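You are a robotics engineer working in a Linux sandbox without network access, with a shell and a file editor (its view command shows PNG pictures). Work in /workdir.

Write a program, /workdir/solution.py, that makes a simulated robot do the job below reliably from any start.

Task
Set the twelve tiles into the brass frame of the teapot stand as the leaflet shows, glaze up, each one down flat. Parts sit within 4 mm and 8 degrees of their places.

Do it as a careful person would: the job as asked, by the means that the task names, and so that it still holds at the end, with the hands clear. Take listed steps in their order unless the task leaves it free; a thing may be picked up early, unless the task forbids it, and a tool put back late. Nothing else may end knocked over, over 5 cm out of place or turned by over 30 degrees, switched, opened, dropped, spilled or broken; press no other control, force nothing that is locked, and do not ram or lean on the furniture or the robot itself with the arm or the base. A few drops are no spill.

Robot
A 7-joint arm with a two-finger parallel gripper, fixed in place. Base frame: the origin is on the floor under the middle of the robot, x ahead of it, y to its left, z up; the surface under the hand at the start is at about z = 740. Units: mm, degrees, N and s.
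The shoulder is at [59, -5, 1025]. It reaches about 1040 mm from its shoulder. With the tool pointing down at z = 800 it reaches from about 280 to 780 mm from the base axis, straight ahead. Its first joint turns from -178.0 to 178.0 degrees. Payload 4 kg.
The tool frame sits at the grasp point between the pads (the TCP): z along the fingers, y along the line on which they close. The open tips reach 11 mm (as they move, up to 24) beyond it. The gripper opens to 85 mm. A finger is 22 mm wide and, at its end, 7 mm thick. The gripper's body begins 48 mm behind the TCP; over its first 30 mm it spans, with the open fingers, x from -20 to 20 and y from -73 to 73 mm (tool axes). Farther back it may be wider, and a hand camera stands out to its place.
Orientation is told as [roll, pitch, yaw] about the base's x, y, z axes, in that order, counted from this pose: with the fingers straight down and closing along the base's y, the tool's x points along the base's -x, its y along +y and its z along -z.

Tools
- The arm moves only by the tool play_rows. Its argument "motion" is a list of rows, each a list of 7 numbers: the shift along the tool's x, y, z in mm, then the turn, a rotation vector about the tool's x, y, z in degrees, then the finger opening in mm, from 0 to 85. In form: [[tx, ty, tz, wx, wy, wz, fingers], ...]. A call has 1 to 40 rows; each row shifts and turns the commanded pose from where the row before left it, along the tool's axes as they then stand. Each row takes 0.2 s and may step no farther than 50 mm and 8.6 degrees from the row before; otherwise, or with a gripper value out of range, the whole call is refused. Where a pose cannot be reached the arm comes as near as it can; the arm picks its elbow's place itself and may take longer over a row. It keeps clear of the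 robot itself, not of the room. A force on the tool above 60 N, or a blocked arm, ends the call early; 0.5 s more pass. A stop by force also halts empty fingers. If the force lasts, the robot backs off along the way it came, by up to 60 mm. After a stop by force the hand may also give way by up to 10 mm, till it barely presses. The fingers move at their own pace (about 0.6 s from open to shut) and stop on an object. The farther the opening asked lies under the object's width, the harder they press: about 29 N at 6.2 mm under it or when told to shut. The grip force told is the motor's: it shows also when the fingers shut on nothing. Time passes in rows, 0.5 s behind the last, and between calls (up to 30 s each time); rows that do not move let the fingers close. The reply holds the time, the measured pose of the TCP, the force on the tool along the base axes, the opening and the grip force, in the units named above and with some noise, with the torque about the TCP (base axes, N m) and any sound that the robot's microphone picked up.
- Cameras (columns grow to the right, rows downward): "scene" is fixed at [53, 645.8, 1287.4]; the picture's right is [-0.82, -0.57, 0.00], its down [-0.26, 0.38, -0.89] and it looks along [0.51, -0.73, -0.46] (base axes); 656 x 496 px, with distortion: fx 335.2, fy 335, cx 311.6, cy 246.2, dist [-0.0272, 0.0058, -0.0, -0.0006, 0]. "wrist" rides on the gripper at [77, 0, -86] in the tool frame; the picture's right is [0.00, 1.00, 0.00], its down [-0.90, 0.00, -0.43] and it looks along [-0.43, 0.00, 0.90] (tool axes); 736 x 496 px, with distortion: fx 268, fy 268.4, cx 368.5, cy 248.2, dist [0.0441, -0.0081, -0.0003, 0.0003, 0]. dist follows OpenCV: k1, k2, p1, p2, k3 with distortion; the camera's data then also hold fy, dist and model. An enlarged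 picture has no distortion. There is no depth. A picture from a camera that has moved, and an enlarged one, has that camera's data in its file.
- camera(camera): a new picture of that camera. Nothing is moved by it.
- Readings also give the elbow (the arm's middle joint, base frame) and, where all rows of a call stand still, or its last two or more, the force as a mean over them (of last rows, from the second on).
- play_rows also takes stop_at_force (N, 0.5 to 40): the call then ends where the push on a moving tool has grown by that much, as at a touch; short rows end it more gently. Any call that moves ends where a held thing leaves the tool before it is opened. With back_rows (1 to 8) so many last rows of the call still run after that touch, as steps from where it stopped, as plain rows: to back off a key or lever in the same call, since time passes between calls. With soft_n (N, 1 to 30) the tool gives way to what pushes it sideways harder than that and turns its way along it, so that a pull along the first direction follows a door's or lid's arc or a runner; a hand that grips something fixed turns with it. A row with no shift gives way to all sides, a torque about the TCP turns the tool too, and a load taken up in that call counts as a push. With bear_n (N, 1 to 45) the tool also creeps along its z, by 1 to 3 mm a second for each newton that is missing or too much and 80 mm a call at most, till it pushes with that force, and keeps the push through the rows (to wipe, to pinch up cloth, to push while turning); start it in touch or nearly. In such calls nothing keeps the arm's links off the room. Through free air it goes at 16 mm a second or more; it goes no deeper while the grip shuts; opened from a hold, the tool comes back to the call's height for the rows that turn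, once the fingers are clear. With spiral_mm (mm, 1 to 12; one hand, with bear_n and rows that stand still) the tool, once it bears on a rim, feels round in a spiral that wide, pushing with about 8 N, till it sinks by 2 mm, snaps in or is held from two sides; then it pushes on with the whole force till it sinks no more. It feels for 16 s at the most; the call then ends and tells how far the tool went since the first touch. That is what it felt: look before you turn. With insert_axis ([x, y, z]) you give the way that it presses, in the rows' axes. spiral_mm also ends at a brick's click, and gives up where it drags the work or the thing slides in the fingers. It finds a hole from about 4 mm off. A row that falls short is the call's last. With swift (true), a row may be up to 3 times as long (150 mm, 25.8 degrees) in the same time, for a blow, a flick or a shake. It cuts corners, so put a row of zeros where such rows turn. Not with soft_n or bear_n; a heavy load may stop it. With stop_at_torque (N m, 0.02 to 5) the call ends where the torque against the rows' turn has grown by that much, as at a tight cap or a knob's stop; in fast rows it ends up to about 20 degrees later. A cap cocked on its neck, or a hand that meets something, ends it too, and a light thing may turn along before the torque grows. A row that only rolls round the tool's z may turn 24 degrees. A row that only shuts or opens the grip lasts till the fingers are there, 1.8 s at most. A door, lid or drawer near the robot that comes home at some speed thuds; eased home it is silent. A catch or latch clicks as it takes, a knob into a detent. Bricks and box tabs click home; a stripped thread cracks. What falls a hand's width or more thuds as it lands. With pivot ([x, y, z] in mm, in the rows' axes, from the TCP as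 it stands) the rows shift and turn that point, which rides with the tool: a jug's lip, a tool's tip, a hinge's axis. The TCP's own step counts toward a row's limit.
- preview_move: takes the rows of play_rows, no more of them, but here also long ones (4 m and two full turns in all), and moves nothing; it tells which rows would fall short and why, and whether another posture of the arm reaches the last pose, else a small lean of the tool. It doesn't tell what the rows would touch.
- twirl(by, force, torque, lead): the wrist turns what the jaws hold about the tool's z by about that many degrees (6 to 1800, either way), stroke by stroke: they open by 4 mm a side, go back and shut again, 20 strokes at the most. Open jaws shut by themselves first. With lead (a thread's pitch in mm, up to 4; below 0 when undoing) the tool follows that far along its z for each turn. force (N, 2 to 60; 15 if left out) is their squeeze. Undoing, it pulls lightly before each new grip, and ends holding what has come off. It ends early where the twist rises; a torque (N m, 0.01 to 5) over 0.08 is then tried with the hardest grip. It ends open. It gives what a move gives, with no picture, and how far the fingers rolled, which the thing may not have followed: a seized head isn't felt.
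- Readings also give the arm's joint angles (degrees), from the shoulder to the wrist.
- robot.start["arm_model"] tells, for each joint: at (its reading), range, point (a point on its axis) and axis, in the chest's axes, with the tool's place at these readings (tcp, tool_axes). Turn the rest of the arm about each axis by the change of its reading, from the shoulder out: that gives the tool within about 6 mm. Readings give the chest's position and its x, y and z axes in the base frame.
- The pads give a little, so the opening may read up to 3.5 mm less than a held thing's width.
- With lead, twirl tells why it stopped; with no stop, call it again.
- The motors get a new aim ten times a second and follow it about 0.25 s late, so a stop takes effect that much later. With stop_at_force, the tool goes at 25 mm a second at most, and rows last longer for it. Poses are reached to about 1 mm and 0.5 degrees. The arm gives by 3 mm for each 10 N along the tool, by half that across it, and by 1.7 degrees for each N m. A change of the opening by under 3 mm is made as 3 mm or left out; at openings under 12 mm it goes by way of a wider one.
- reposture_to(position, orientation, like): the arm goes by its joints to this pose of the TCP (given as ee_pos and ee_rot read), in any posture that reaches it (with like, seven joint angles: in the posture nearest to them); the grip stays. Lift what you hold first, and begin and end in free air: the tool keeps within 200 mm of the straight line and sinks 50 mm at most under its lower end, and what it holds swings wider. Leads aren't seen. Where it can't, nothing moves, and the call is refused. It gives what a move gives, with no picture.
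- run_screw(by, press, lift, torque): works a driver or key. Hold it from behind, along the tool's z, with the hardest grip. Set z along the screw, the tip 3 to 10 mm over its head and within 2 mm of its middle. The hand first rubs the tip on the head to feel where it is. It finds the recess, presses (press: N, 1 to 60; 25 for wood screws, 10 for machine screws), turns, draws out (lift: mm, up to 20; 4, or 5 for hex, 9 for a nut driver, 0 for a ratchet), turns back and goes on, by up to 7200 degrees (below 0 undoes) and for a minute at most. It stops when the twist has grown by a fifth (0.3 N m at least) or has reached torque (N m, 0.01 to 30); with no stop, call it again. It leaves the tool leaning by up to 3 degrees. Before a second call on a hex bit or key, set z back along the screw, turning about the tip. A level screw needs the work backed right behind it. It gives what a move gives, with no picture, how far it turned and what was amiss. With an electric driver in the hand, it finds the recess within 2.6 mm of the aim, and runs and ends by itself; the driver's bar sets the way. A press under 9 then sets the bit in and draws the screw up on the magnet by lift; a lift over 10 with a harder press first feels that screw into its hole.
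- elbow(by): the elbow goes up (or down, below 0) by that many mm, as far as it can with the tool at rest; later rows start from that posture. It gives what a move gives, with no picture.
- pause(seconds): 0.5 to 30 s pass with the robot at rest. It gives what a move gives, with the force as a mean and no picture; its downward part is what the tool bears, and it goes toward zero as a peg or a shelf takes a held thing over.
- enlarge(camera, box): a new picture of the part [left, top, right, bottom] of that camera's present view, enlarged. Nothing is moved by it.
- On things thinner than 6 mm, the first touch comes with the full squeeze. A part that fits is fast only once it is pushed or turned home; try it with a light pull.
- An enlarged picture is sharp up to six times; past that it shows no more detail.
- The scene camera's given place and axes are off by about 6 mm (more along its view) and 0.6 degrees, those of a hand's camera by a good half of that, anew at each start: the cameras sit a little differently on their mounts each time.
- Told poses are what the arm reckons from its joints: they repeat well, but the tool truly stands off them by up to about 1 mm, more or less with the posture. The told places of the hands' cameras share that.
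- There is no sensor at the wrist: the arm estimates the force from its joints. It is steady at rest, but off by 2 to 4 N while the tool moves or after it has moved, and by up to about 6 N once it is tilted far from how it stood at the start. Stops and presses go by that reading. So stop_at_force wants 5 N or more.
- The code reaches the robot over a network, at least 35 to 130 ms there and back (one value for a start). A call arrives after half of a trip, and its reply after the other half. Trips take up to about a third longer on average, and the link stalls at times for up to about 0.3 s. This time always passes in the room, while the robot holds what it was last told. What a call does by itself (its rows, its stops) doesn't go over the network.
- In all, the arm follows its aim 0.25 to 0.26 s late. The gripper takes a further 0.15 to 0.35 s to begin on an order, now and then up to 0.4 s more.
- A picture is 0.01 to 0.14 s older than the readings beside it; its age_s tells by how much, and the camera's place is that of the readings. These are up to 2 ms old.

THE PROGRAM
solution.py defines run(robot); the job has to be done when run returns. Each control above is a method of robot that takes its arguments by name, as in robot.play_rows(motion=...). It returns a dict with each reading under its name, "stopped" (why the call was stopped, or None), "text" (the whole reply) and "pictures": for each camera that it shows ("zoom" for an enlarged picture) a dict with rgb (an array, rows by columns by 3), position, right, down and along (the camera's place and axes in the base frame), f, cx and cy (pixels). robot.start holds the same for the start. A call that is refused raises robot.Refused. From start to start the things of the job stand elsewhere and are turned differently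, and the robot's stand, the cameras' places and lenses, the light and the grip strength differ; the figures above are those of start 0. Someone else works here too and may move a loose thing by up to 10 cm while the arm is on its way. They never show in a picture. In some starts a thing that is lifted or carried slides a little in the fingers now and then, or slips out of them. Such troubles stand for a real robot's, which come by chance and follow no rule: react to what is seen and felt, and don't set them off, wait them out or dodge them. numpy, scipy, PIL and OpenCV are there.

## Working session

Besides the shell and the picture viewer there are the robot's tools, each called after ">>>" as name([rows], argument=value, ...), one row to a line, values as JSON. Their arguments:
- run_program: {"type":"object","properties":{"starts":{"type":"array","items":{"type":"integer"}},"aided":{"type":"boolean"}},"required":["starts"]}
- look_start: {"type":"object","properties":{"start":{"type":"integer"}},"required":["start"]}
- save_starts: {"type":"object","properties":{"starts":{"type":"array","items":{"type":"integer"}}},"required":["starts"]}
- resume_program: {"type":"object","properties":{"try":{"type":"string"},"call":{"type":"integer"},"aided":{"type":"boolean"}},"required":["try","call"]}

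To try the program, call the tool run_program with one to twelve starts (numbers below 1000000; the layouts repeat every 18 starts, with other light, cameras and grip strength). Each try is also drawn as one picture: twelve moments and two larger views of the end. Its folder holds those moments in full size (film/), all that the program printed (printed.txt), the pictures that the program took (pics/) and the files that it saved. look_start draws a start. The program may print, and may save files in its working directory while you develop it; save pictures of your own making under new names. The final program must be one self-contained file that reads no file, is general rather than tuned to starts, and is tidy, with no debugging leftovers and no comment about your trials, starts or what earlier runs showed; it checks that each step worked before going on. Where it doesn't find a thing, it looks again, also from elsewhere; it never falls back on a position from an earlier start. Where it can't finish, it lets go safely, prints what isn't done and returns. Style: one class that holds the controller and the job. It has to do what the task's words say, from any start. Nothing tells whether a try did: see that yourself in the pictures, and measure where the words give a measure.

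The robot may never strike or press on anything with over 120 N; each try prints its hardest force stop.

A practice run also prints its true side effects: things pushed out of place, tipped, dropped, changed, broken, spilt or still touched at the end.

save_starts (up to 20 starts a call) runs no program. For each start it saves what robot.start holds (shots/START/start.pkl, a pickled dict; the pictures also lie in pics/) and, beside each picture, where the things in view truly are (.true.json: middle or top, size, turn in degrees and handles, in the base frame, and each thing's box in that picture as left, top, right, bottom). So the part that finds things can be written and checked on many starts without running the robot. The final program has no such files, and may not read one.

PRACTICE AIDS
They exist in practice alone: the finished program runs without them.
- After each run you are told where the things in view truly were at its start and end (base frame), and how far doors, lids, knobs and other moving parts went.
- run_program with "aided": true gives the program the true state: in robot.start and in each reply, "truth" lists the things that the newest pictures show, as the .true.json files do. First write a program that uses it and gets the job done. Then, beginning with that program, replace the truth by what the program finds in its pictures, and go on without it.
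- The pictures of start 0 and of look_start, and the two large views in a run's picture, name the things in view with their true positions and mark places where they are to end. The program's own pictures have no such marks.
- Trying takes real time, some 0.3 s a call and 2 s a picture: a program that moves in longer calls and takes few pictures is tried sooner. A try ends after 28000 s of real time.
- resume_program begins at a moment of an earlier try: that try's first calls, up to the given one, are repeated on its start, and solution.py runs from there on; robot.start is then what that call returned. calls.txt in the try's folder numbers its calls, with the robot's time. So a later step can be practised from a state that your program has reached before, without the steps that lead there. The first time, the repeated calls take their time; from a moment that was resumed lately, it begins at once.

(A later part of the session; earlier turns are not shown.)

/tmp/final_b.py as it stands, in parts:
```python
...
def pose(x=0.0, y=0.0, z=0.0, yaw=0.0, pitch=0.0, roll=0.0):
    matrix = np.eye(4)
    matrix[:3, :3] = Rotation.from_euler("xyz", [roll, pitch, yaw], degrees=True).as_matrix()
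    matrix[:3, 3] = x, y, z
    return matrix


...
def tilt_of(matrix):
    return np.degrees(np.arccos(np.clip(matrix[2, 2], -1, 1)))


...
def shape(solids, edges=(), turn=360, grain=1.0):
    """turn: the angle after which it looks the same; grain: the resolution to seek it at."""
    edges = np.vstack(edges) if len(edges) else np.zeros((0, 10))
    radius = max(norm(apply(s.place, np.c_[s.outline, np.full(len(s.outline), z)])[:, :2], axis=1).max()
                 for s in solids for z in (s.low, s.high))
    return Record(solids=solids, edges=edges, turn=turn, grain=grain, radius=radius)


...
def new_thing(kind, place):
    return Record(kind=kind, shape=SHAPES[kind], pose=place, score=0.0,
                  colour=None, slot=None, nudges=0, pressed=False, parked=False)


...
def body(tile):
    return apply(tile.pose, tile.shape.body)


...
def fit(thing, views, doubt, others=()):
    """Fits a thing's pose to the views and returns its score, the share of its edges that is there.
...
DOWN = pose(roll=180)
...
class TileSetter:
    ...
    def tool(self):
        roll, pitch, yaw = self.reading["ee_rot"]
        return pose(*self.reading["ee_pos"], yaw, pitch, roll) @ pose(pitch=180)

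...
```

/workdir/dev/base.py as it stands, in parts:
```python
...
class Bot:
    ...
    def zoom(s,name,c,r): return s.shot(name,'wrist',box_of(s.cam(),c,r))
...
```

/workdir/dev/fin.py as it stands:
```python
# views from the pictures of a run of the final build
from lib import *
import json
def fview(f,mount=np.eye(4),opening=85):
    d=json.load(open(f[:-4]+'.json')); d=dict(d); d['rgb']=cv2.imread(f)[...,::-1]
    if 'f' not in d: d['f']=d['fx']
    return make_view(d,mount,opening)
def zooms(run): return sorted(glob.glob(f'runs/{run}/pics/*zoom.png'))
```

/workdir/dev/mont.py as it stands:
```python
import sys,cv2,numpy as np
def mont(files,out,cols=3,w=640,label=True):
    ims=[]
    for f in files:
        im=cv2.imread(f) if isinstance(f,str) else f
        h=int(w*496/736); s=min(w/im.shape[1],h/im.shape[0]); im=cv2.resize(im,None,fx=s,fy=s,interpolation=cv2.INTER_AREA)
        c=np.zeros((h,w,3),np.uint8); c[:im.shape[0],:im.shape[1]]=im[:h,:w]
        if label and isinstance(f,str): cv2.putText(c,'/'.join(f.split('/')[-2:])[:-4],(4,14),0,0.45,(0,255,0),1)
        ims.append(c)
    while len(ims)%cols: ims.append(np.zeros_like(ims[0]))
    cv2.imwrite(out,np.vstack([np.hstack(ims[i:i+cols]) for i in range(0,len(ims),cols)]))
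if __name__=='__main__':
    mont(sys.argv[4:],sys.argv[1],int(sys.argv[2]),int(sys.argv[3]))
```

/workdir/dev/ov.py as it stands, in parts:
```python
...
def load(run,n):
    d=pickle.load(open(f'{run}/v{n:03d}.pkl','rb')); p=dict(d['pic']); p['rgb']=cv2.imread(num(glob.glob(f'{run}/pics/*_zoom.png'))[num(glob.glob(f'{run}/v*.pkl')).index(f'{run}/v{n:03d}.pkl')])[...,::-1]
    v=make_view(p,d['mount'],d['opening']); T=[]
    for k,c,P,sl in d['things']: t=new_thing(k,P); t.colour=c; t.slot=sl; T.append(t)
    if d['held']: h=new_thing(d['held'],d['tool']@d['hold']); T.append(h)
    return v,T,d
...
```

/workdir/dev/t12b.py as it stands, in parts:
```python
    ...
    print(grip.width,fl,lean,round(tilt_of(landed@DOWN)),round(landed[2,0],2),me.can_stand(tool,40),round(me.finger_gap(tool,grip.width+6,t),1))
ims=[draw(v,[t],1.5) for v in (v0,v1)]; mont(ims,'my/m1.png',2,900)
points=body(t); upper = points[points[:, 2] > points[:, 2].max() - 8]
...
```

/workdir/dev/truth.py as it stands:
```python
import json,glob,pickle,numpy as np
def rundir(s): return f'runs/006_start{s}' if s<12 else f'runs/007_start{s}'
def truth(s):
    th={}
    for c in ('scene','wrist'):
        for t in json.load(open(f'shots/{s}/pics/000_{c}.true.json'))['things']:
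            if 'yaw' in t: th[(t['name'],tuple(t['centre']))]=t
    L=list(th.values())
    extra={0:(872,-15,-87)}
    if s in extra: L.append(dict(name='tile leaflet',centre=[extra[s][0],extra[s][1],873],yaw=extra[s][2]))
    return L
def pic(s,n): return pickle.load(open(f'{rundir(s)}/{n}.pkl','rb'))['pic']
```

View /workdir/runs/029_start132/film.png

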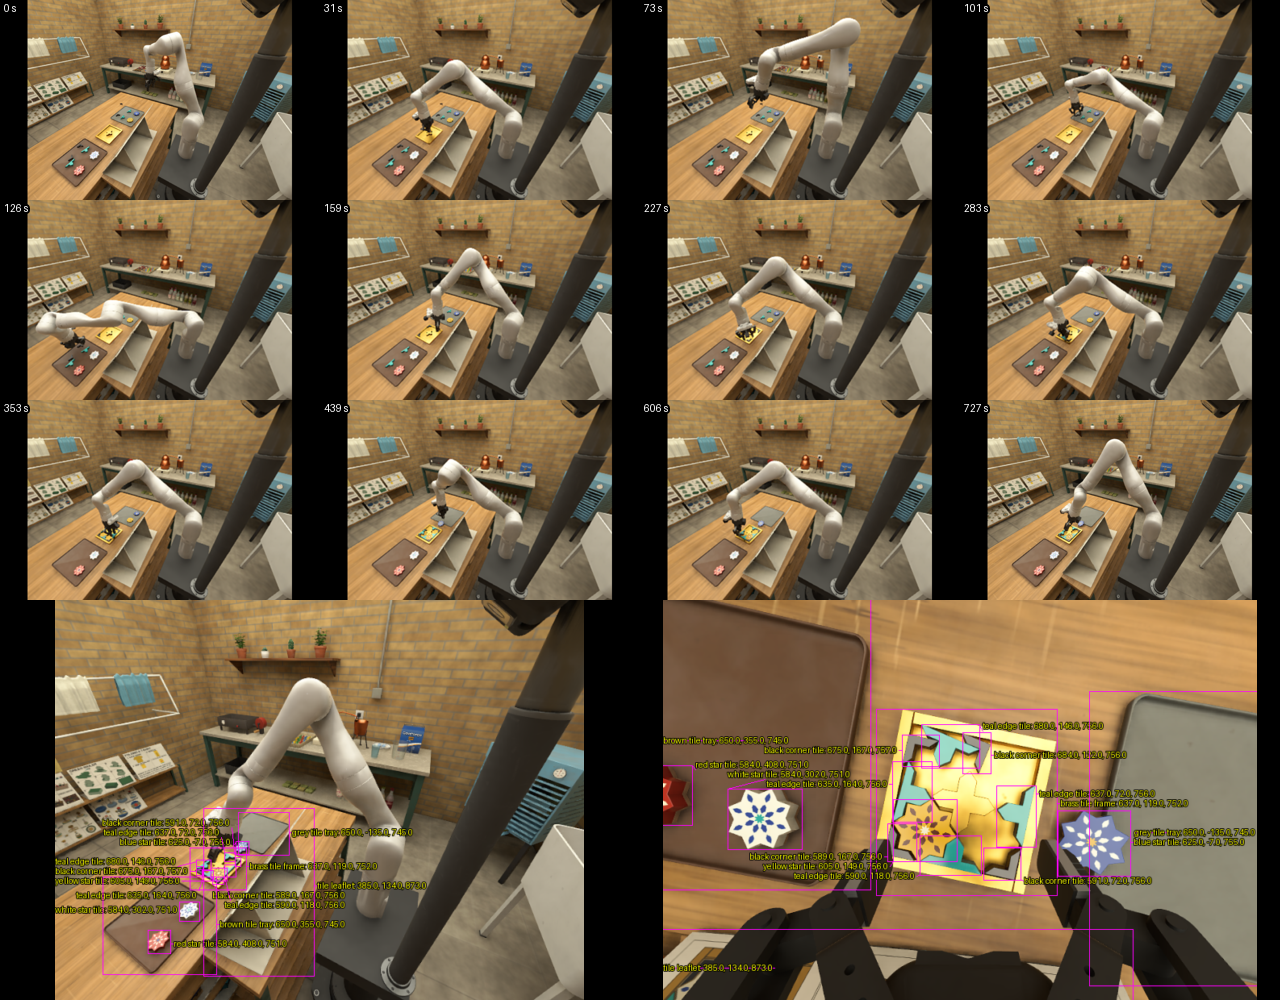

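```bash
cd /workdir && cat > dev/pm.py <<'E'
# python3 dev/pm.py RUN cols width first last : montage of a run's pictures by position in the list
import cv2,glob,sys,numpy as np,re
L=sorted(glob.glob(f'runs/{sys.argv[1]}/pics/*zoom.png')); cols,w=int(sys.argv[2]),int(sys.argv[3])
n=lambda f:int(re.findall(r'(\d+)_zoom',f)[0])
if len(sys.argv)==4: print([n(f) for f in L]); sys.exit()
sel=[]
for a in sys.argv[4:]:
    lo,_,hi=a.partition('-'); sel+=[f for f in L if int(lo)<=n(f)<=int(hi or lo)]
h=w*496//736; ims=[]
for f in sel:
    im=cv2.imread(f); s=min(w/im.shape[1],h/im.shape[0]); im=cv2.resize(im,None,fx=s,fy=s,interpolation=cv2.INTER_AREA)
    c=np.zeros((h,w,3),np.uint8); c[:im.shape[0],:im.shape[1]]=im[:h,:w]; cv2.putText(c,str(n(f)),(5,20),0,.7,(0,255,0),2); ims.append(c)
while len(ims)%cols: ims.append(np.zeros((h,w,3),np.uint8))
cv2.imwrite('my/m1.png',np.vstack([np.hstack(ims[i:i+cols]) for i in range(0,len(ims),cols)]))
E
python3 dev/pm.py 029_start132 1 1; grep -c enlarge runs/029_start132/calls.txt; grep -n reposture runs/029_start132/calls.txt; python3 dev/pm.py 029_start138 1 1;  grep -n reposture runs/029_start138/calls.txt
```

```text
[6, 9, 11, 22, 25, 27, 34, 37, 39, 40, 41, 44, 45, 47, 50, 53, 60, 61, 69, 75, 79, 87, 88, 91, 97, 99, 106, 107, 115, 126, 130, 137, 145, 154, 155, 159, 165, 167, 174, 175, 178, 187, 189, 196, 197, 204, 210, 212, 219, 220, 226, 233, 235, 244, 245, 252, 262, 264, 271, 272, 279, 284, 286, 293, 294, 297, 298, 304, 305, 313, 314, 323, 324, 337, 339, 341, 344, 346, 347, 348, 351, 352, 353, 355, 357, 363, 366, 368, 370, 373, 374, 375, 377, 378, 379, 381, 383, 385, 392, 393, 402, 403, 406, 407, 412, 413, 420, 421, 440, 443, 445, 447, 449, 452, 453, 454, 456, 457, 458, 460, 462]
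121
3:3 8.8 s reposture_to
24:24 56.7 s reposture_to
295:295 448.7 s reposture_to
319:319 507.4 s reposture_to
392:392 628.2 s reposture_to
[6, 9, 11, 14, 16, 19, 29, 32, 34, 40, 43, 44, 45, 48, 49, 50, 53, 56, 63, 64, 68, 76, 78, 86, 87, 90, 96, 101, 108, 109, 113, 121, 130, 132, 141, 142, 148, 149, 155, 161, 163, 170, 171, 175, 181, 183, 190, 191, 196, 202, 204, 213, 214, 217, 227, 229, 238, 239, 242, 249, 251, 264, 266, 268, 271, 272, 273, 275, 276, 277, 279, 281, 283, 290, 291, 295, 300, 302, 309, 310, 314, 319, 321, 328, 329, 332, 337, 339, 352, 354, 356, 359, 361, 367, 379, 381, 383, 386, 388, 394, 396, 397, 398, 400, 401, 402, 404, 407, 413, 415, 416, 417, 419, 420, 421, 423, 425]
3:3 8.4 s reposture_to
30:30 65.9 s reposture_to
227:227 364.7 s reposture_to
310:310 516.4 s reposture_to
335:335 598.3 s reposture_to
349:349 655.1 s reposture_to
367:367 687.1 s reposture_to
```

```bash
cd /workdir && python3 dev/pm.py 029_start132 5 390 284-385
```

```text
(no output)
```

View /workdir/my/m1.png

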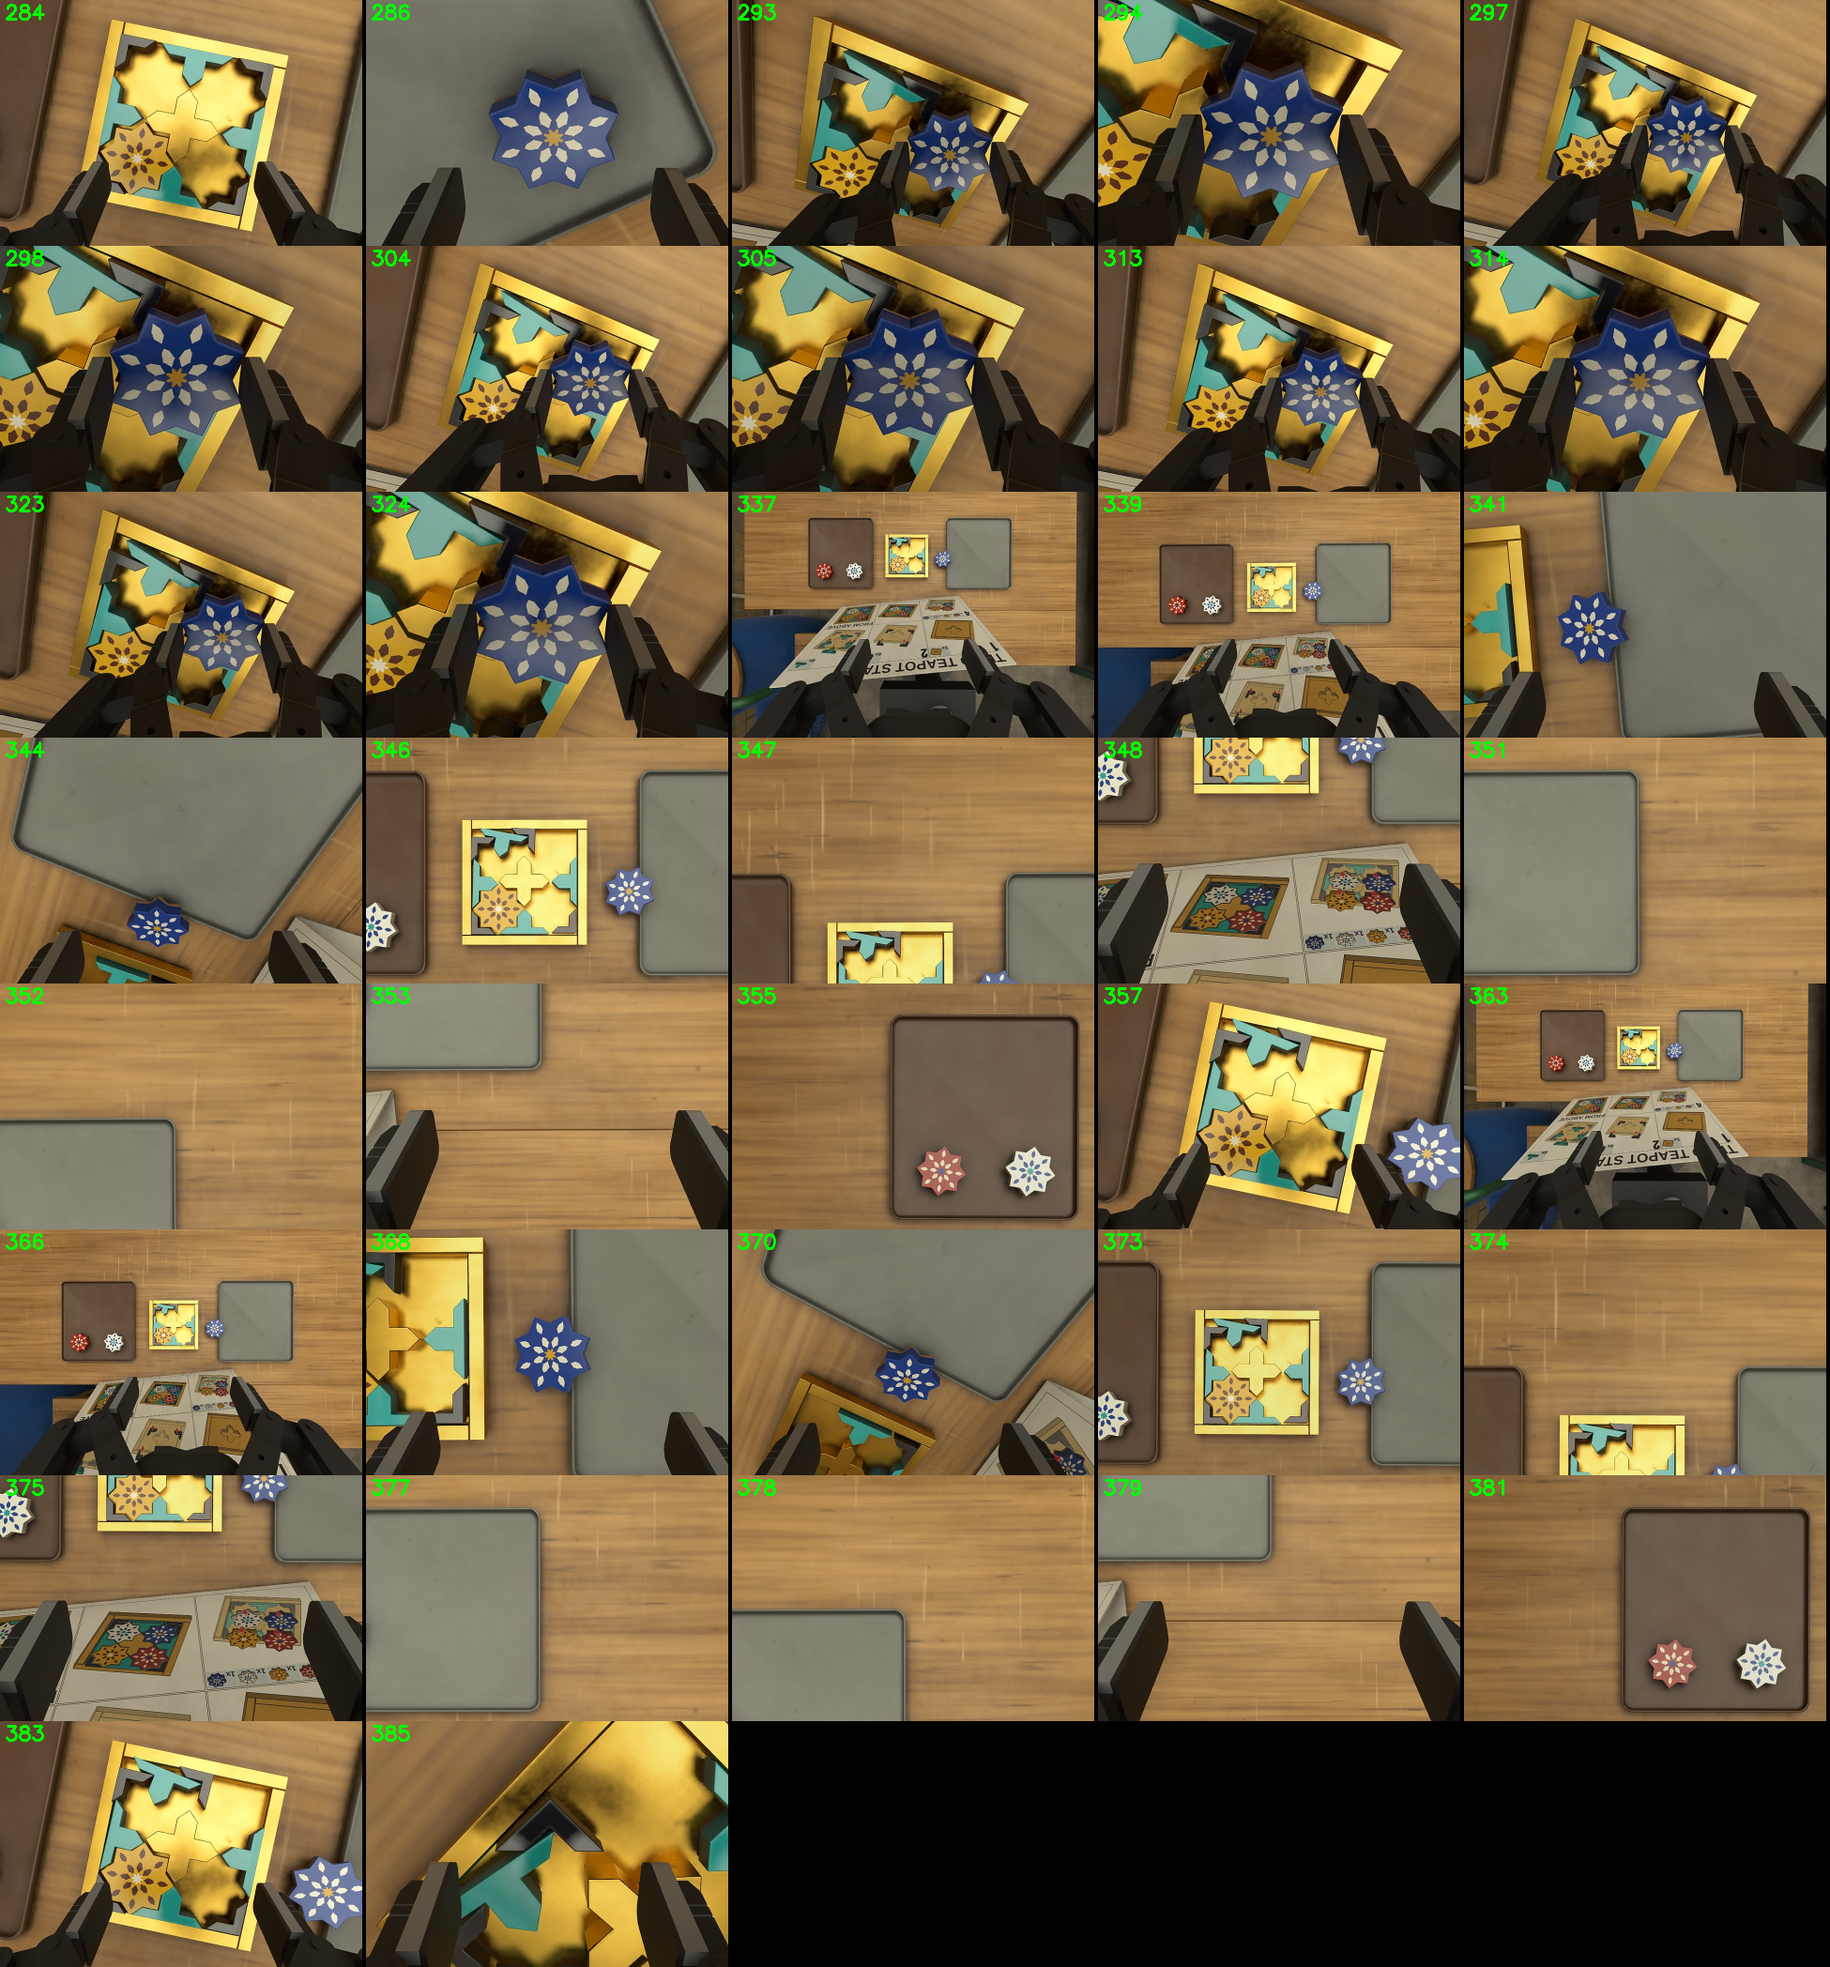

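```bash
cd /workdir && sed -n 244,296p runs/029_start132/calls.txt | tr '\n' ';'; echo; for n in 284 286 293 294 297 298 304 313 323; do python3 -c "
import json,numpy as np
d=json.load(open('runs/029_start132/pics/$n'+'_zoom.json')); print($n,np.round(d['position'],1),np.round(d['along'],2),np.round(d['right'],2))"; done; ls runs/029_start132; python3 dev/pm.py 029_start138 5 390 249-266 281-283 321-404
```

```text
244 386.1 s play_rows;245 387.3 s play_rows;246 389.0 s play_rows;247 389.1 s enlarge;248 393.4 s play_rows;249 393.5 s enlarge;250 394.8 s play_rows;251 396.9 s play_rows;252 399.1 s play_rows;253 400.5 s play_rows;254 403.5 s play_rows;255 403.6 s enlarge;256 403.9 s enlarge;257 405.2 s play_rows;258 406.3 s play_rows;259 406.4 s enlarge;260 406.6 s enlarge;261 408.0 s play_rows;262 409.4 s play_rows;263 410.9 s play_rows;264 411.9 s play_rows;265 412.9 s play_rows;266 413.0 s enlarge;267 413.2 s enlarge;268 414.8 s play_rows;269 416.1 s play_rows;270 417.5 s play_rows;271 418.9 s play_rows;272 419.9 s play_rows;273 420.9 s play_rows;274 421.0 s enlarge;275 421.2 s enlarge;276 422.6 s play_rows;277 424.0 s play_rows;278 425.4 s play_rows;279 426.8 s play_rows;280 428.2 s play_rows;281 429.5 s play_rows;282 430.5 s play_rows;283 431.5 s play_rows;284 431.6 s enlarge;285 431.8 s enlarge;286 433.4 s play_rows;287 434.8 s play_rows;288 436.2 s play_rows;289 437.2 s play_rows;290 438.9 s play_rows;291 440.5 s play_rows;292 441.9 s play_rows;293 444.3 s play_rows;294 445.3 s play_rows;295 448.7 s reposture_to;296 449.9 s play_rows;
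284 [639.7 120.2 929.7] [-0.01 -0.01 -1.  ] [ 0.2  -0.98  0.  ]
286 [ 649.2 -226.6  895.8] [-0.37  0.21 -0.9 ] [-0.5  -0.87  0.  ]
293 [739.2 117.  887.8] [-0.4  -0.16 -0.9 ] [ 0.38 -0.93  0.  ]
294 [739.2 116.9 887.9] [-0.4  -0.16 -0.9 ] [ 0.38 -0.93  0.  ]
297 [722.1 109.7 902.3] [-0.24 -0.1  -0.97] [ 0.38 -0.92 -0.  ]
298 [722.2 109.8 902.1] [-0.24 -0.1  -0.97] [ 0.38 -0.92 -0.  ]
304 [719.9 109.4 904.7] [-0.22 -0.1  -0.97] [ 0.39 -0.92  0.  ]
313 [730.  113.4 897.6] [-0.3  -0.13 -0.94] [ 0.38 -0.92  0.01]
323 [729.7 114.  898.8] [-0.3  -0.13 -0.95] [ 0.39 -0.92  0.01]
calls.txt
film
film.png
pics
printed.txt
solution.py
```

View /workdir/my/m1.png

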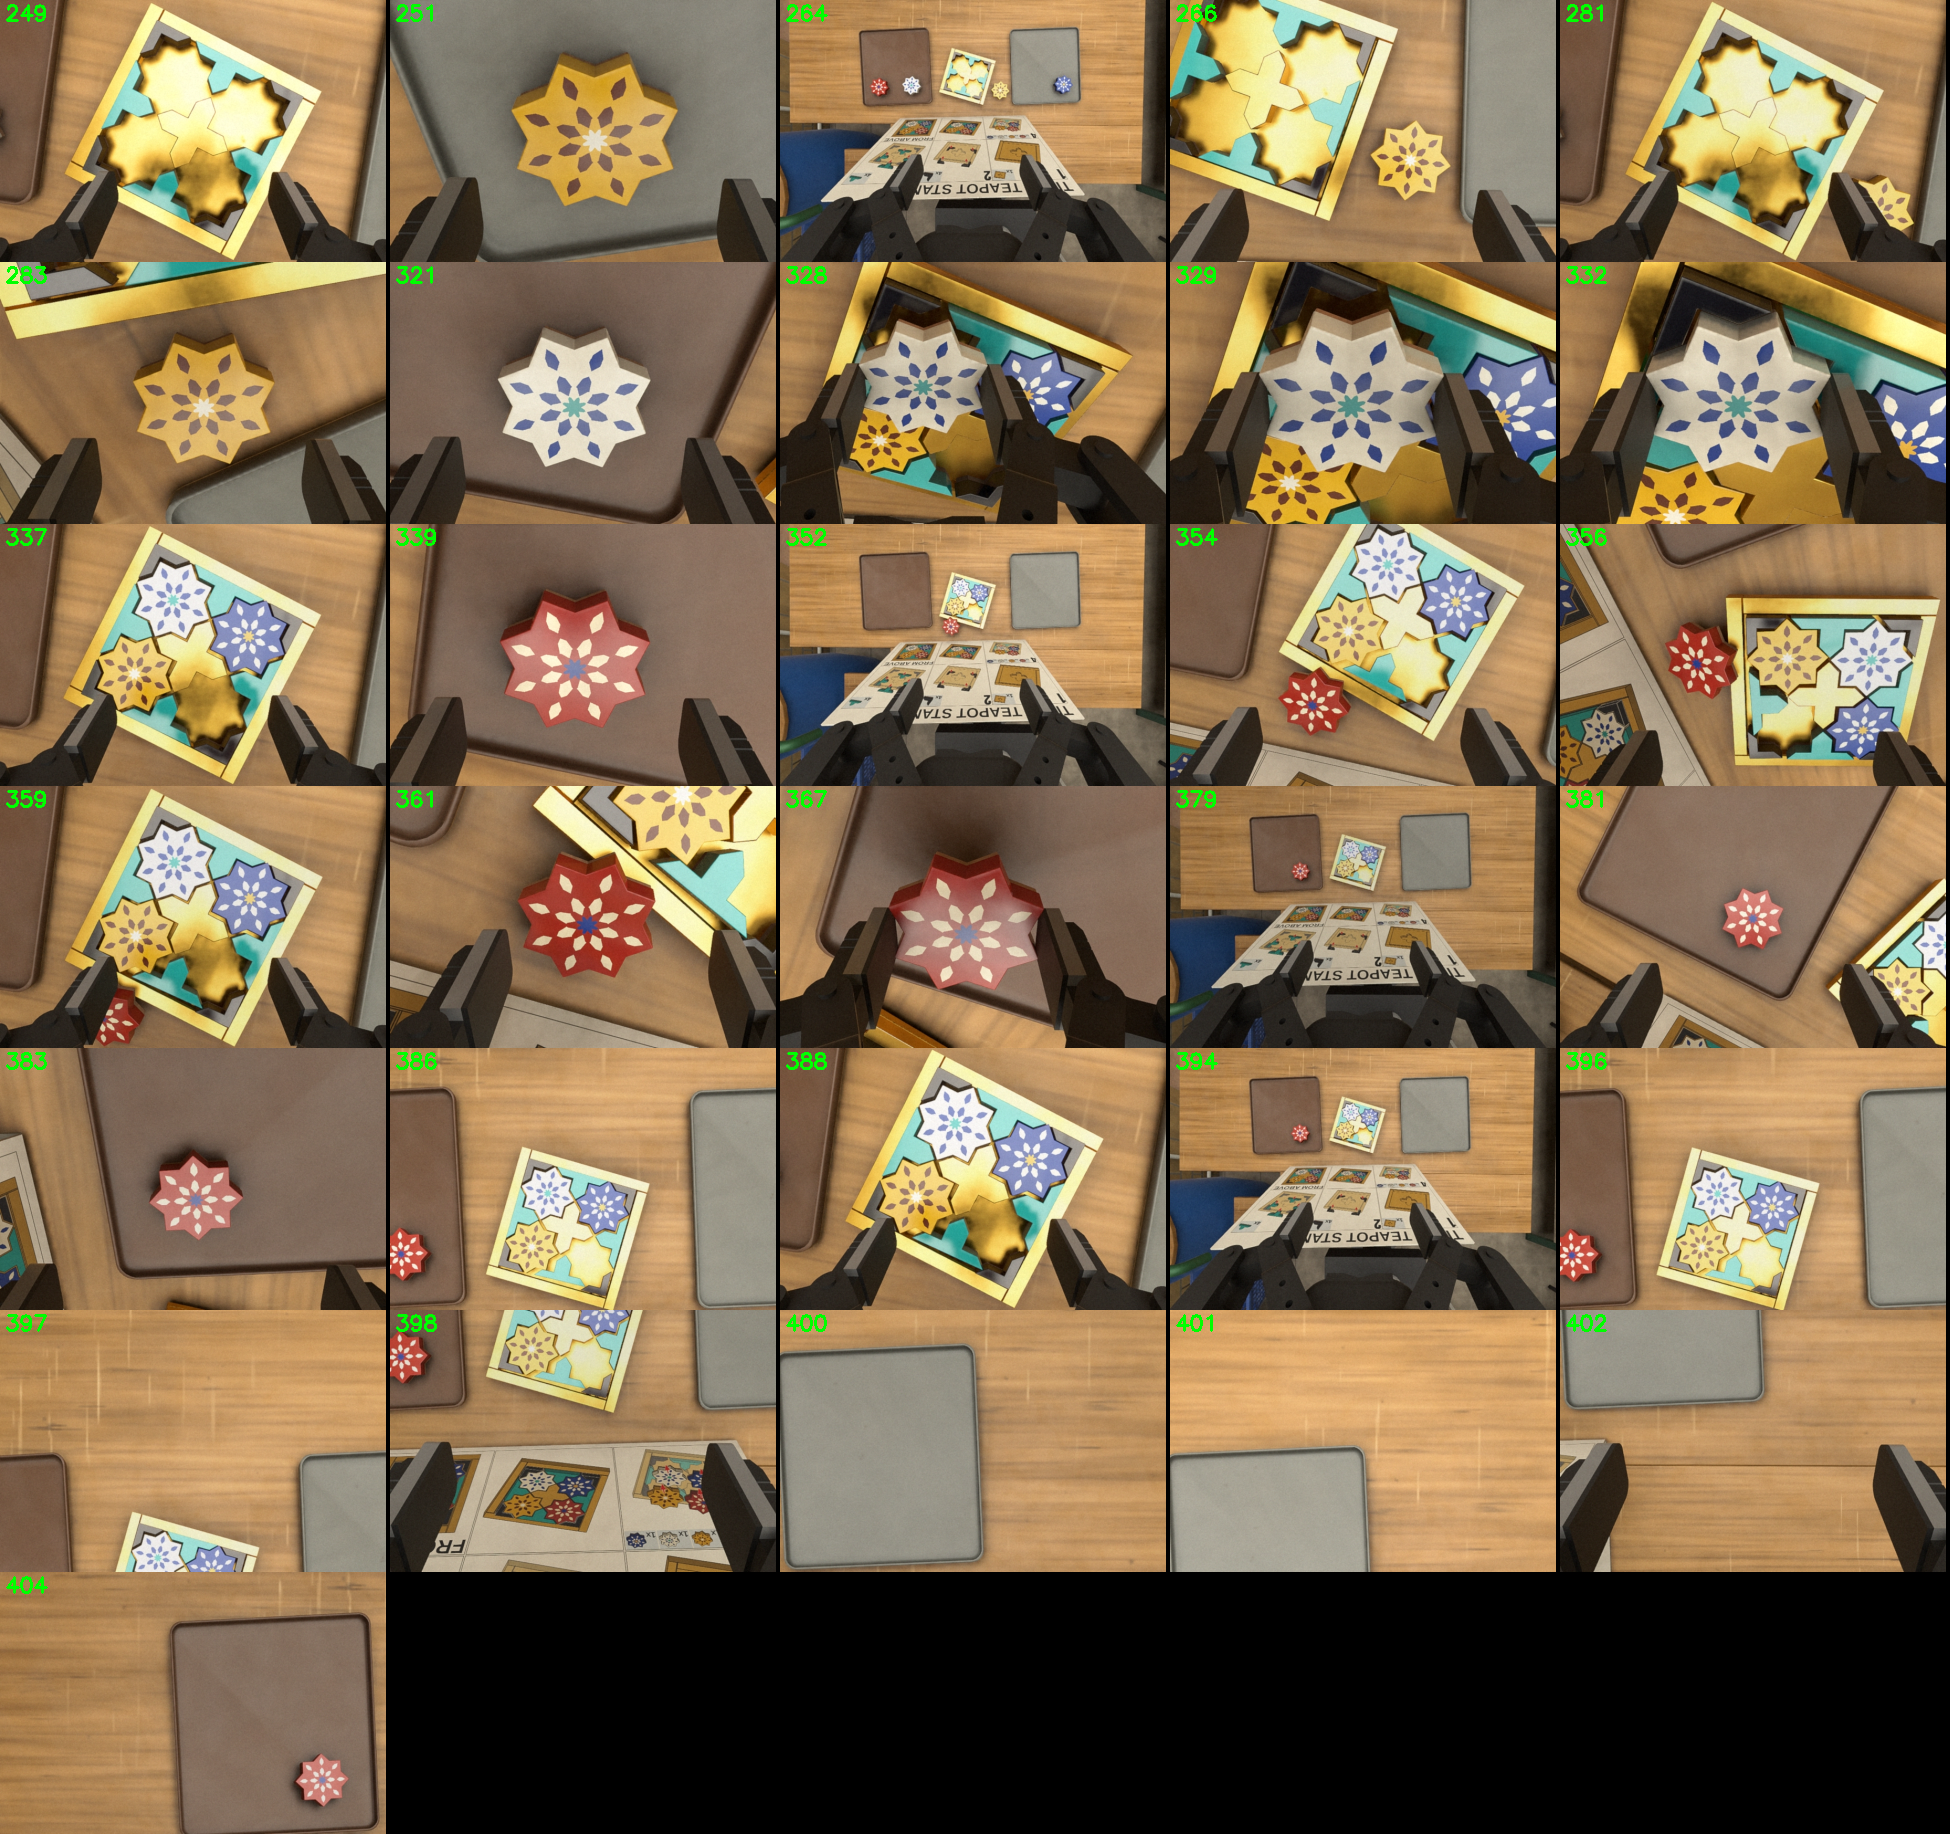

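```bash
cd /workdir && cat dev/lib.py | head -40; cat > dev/t20.py <<'E'
from fin import *
R='runs/029_start132/pics/%03d_zoom.png'
for n in (272,294,298,305,314,324):
    v=fview(R%n,opening=55.6); tool=v.hand.pose
    best=None
    for pitch in (-24,-12,0,12,24):
      for dz in (0,4):
        t=new_thing('star',tool@pose(0,0,13.5+dz)@pose(pitch=pitch)@DOWN@pose(yaw=22.5))
        fit(t,[v],(4,4,8,6)); fit(t,[v],(1,2,2,1.5))
        if best is None or t.score>best.score: best=t
    h=inv(tool)@best.pose
    print(n,round(best.score,2),'tool z',round(tool[2,3],1),'hold',np.round(h[:3,3],1),'normal',np.round(h[:3,2],2),'tilt',round(tilt_of(best.pose),1),'lowest',round(body(best)[:,2].min(),1))
E
cd dev && cd .. && python3 dev/t20.py; python3 dev/pm.py 029_start132 4 487 383-421 462
```

```text
import glob,sys,os,pickle,time
sys.path.insert(0,'/workdir/dev')
from truth import truth,pic,rundir
from mont import mont
import numpy as np
np.set_printoptions(suppress=True,linewidth=200,precision=2)
exec(compile(''.join(open(f).read() for f in sorted(glob.glob('/workdir/src/[a-y]_*.py'))),'SRC','exec'),globals())
if 'CAMERA' not in globals(): CAMERA=pose(77,0,-86)@pose(pitch=-25.55)@pose(yaw=90)
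def kind_of(n): return 'frame' if 'frame' in n else 'leaflet' if 'leaf' in n else 'tray' if 'tray' in n else n.split()[1]
def true_things(T):
    out=[]
    for t in T:
        k=kind_of(t['name']); z=740 if k=='leaflet' else t['foot_top_z'][1]
        th=new_thing(k,pose(t['centre'][0],t['centre'][1],z,t['yaw'])); th.colour=t['name'].split()[0]; out.append(th)
    return out
def draw(view,things,scale=1,others=()):
    im=cv2.resize((view.image**2).astype(np.uint8)[...,::-1],None,fx=scale,fy=scale,interpolation=cv2.INTER_CUBIC)
    for t in things:
        P=apply(t.pose,t.shape.edges[:,:3]); v=visible(view,P,[*things,*others]); u=(project(view,P)+.5+.5j)*scale-.5-.5j
        for p,ok,w in zip(u,v,t.shape.edges[:,9]):
            if ok: cv2.circle(im,(int(round(p.real*8)),int(round(p.imag*8))),8,(255,0,255) if w==1 else (255,255,0),-1,cv2.LINE_AA,3)
    return im
272 0.95 tool z 801.4 hold [-3.4  2.5 18.6] normal [-0. -0. -1.] tilt 0.4 lowest 767.6
294 0.85 tool z 801.8 hold [-4.3  2.5 22.2] normal [ 0.18 -0.01 -0.98] tilt 10.4 lowest 759.7
298 0.86 tool z 803.5 hold [-4.5  2.6 22.7] normal [ 0.2  -0.   -0.98] tilt 1.0 lowest 764.9
305 0.89 tool z 805.0 hold [-5.1  2.6 21.9] normal [ 0.11  0.   -0.99] tilt 5.5 lowest 765.0
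314 0.89 tool z 803.7 hold [-5.1  2.6 21.7] normal [ 0.11  0.01 -0.99] tilt 0.1 lowest 766.5
324 0.9 tool z 804.5 hold [-5.5  2.6 22.1] normal [ 0.12  0.01 -0.99] tilt 0.2 lowest 766.8
```

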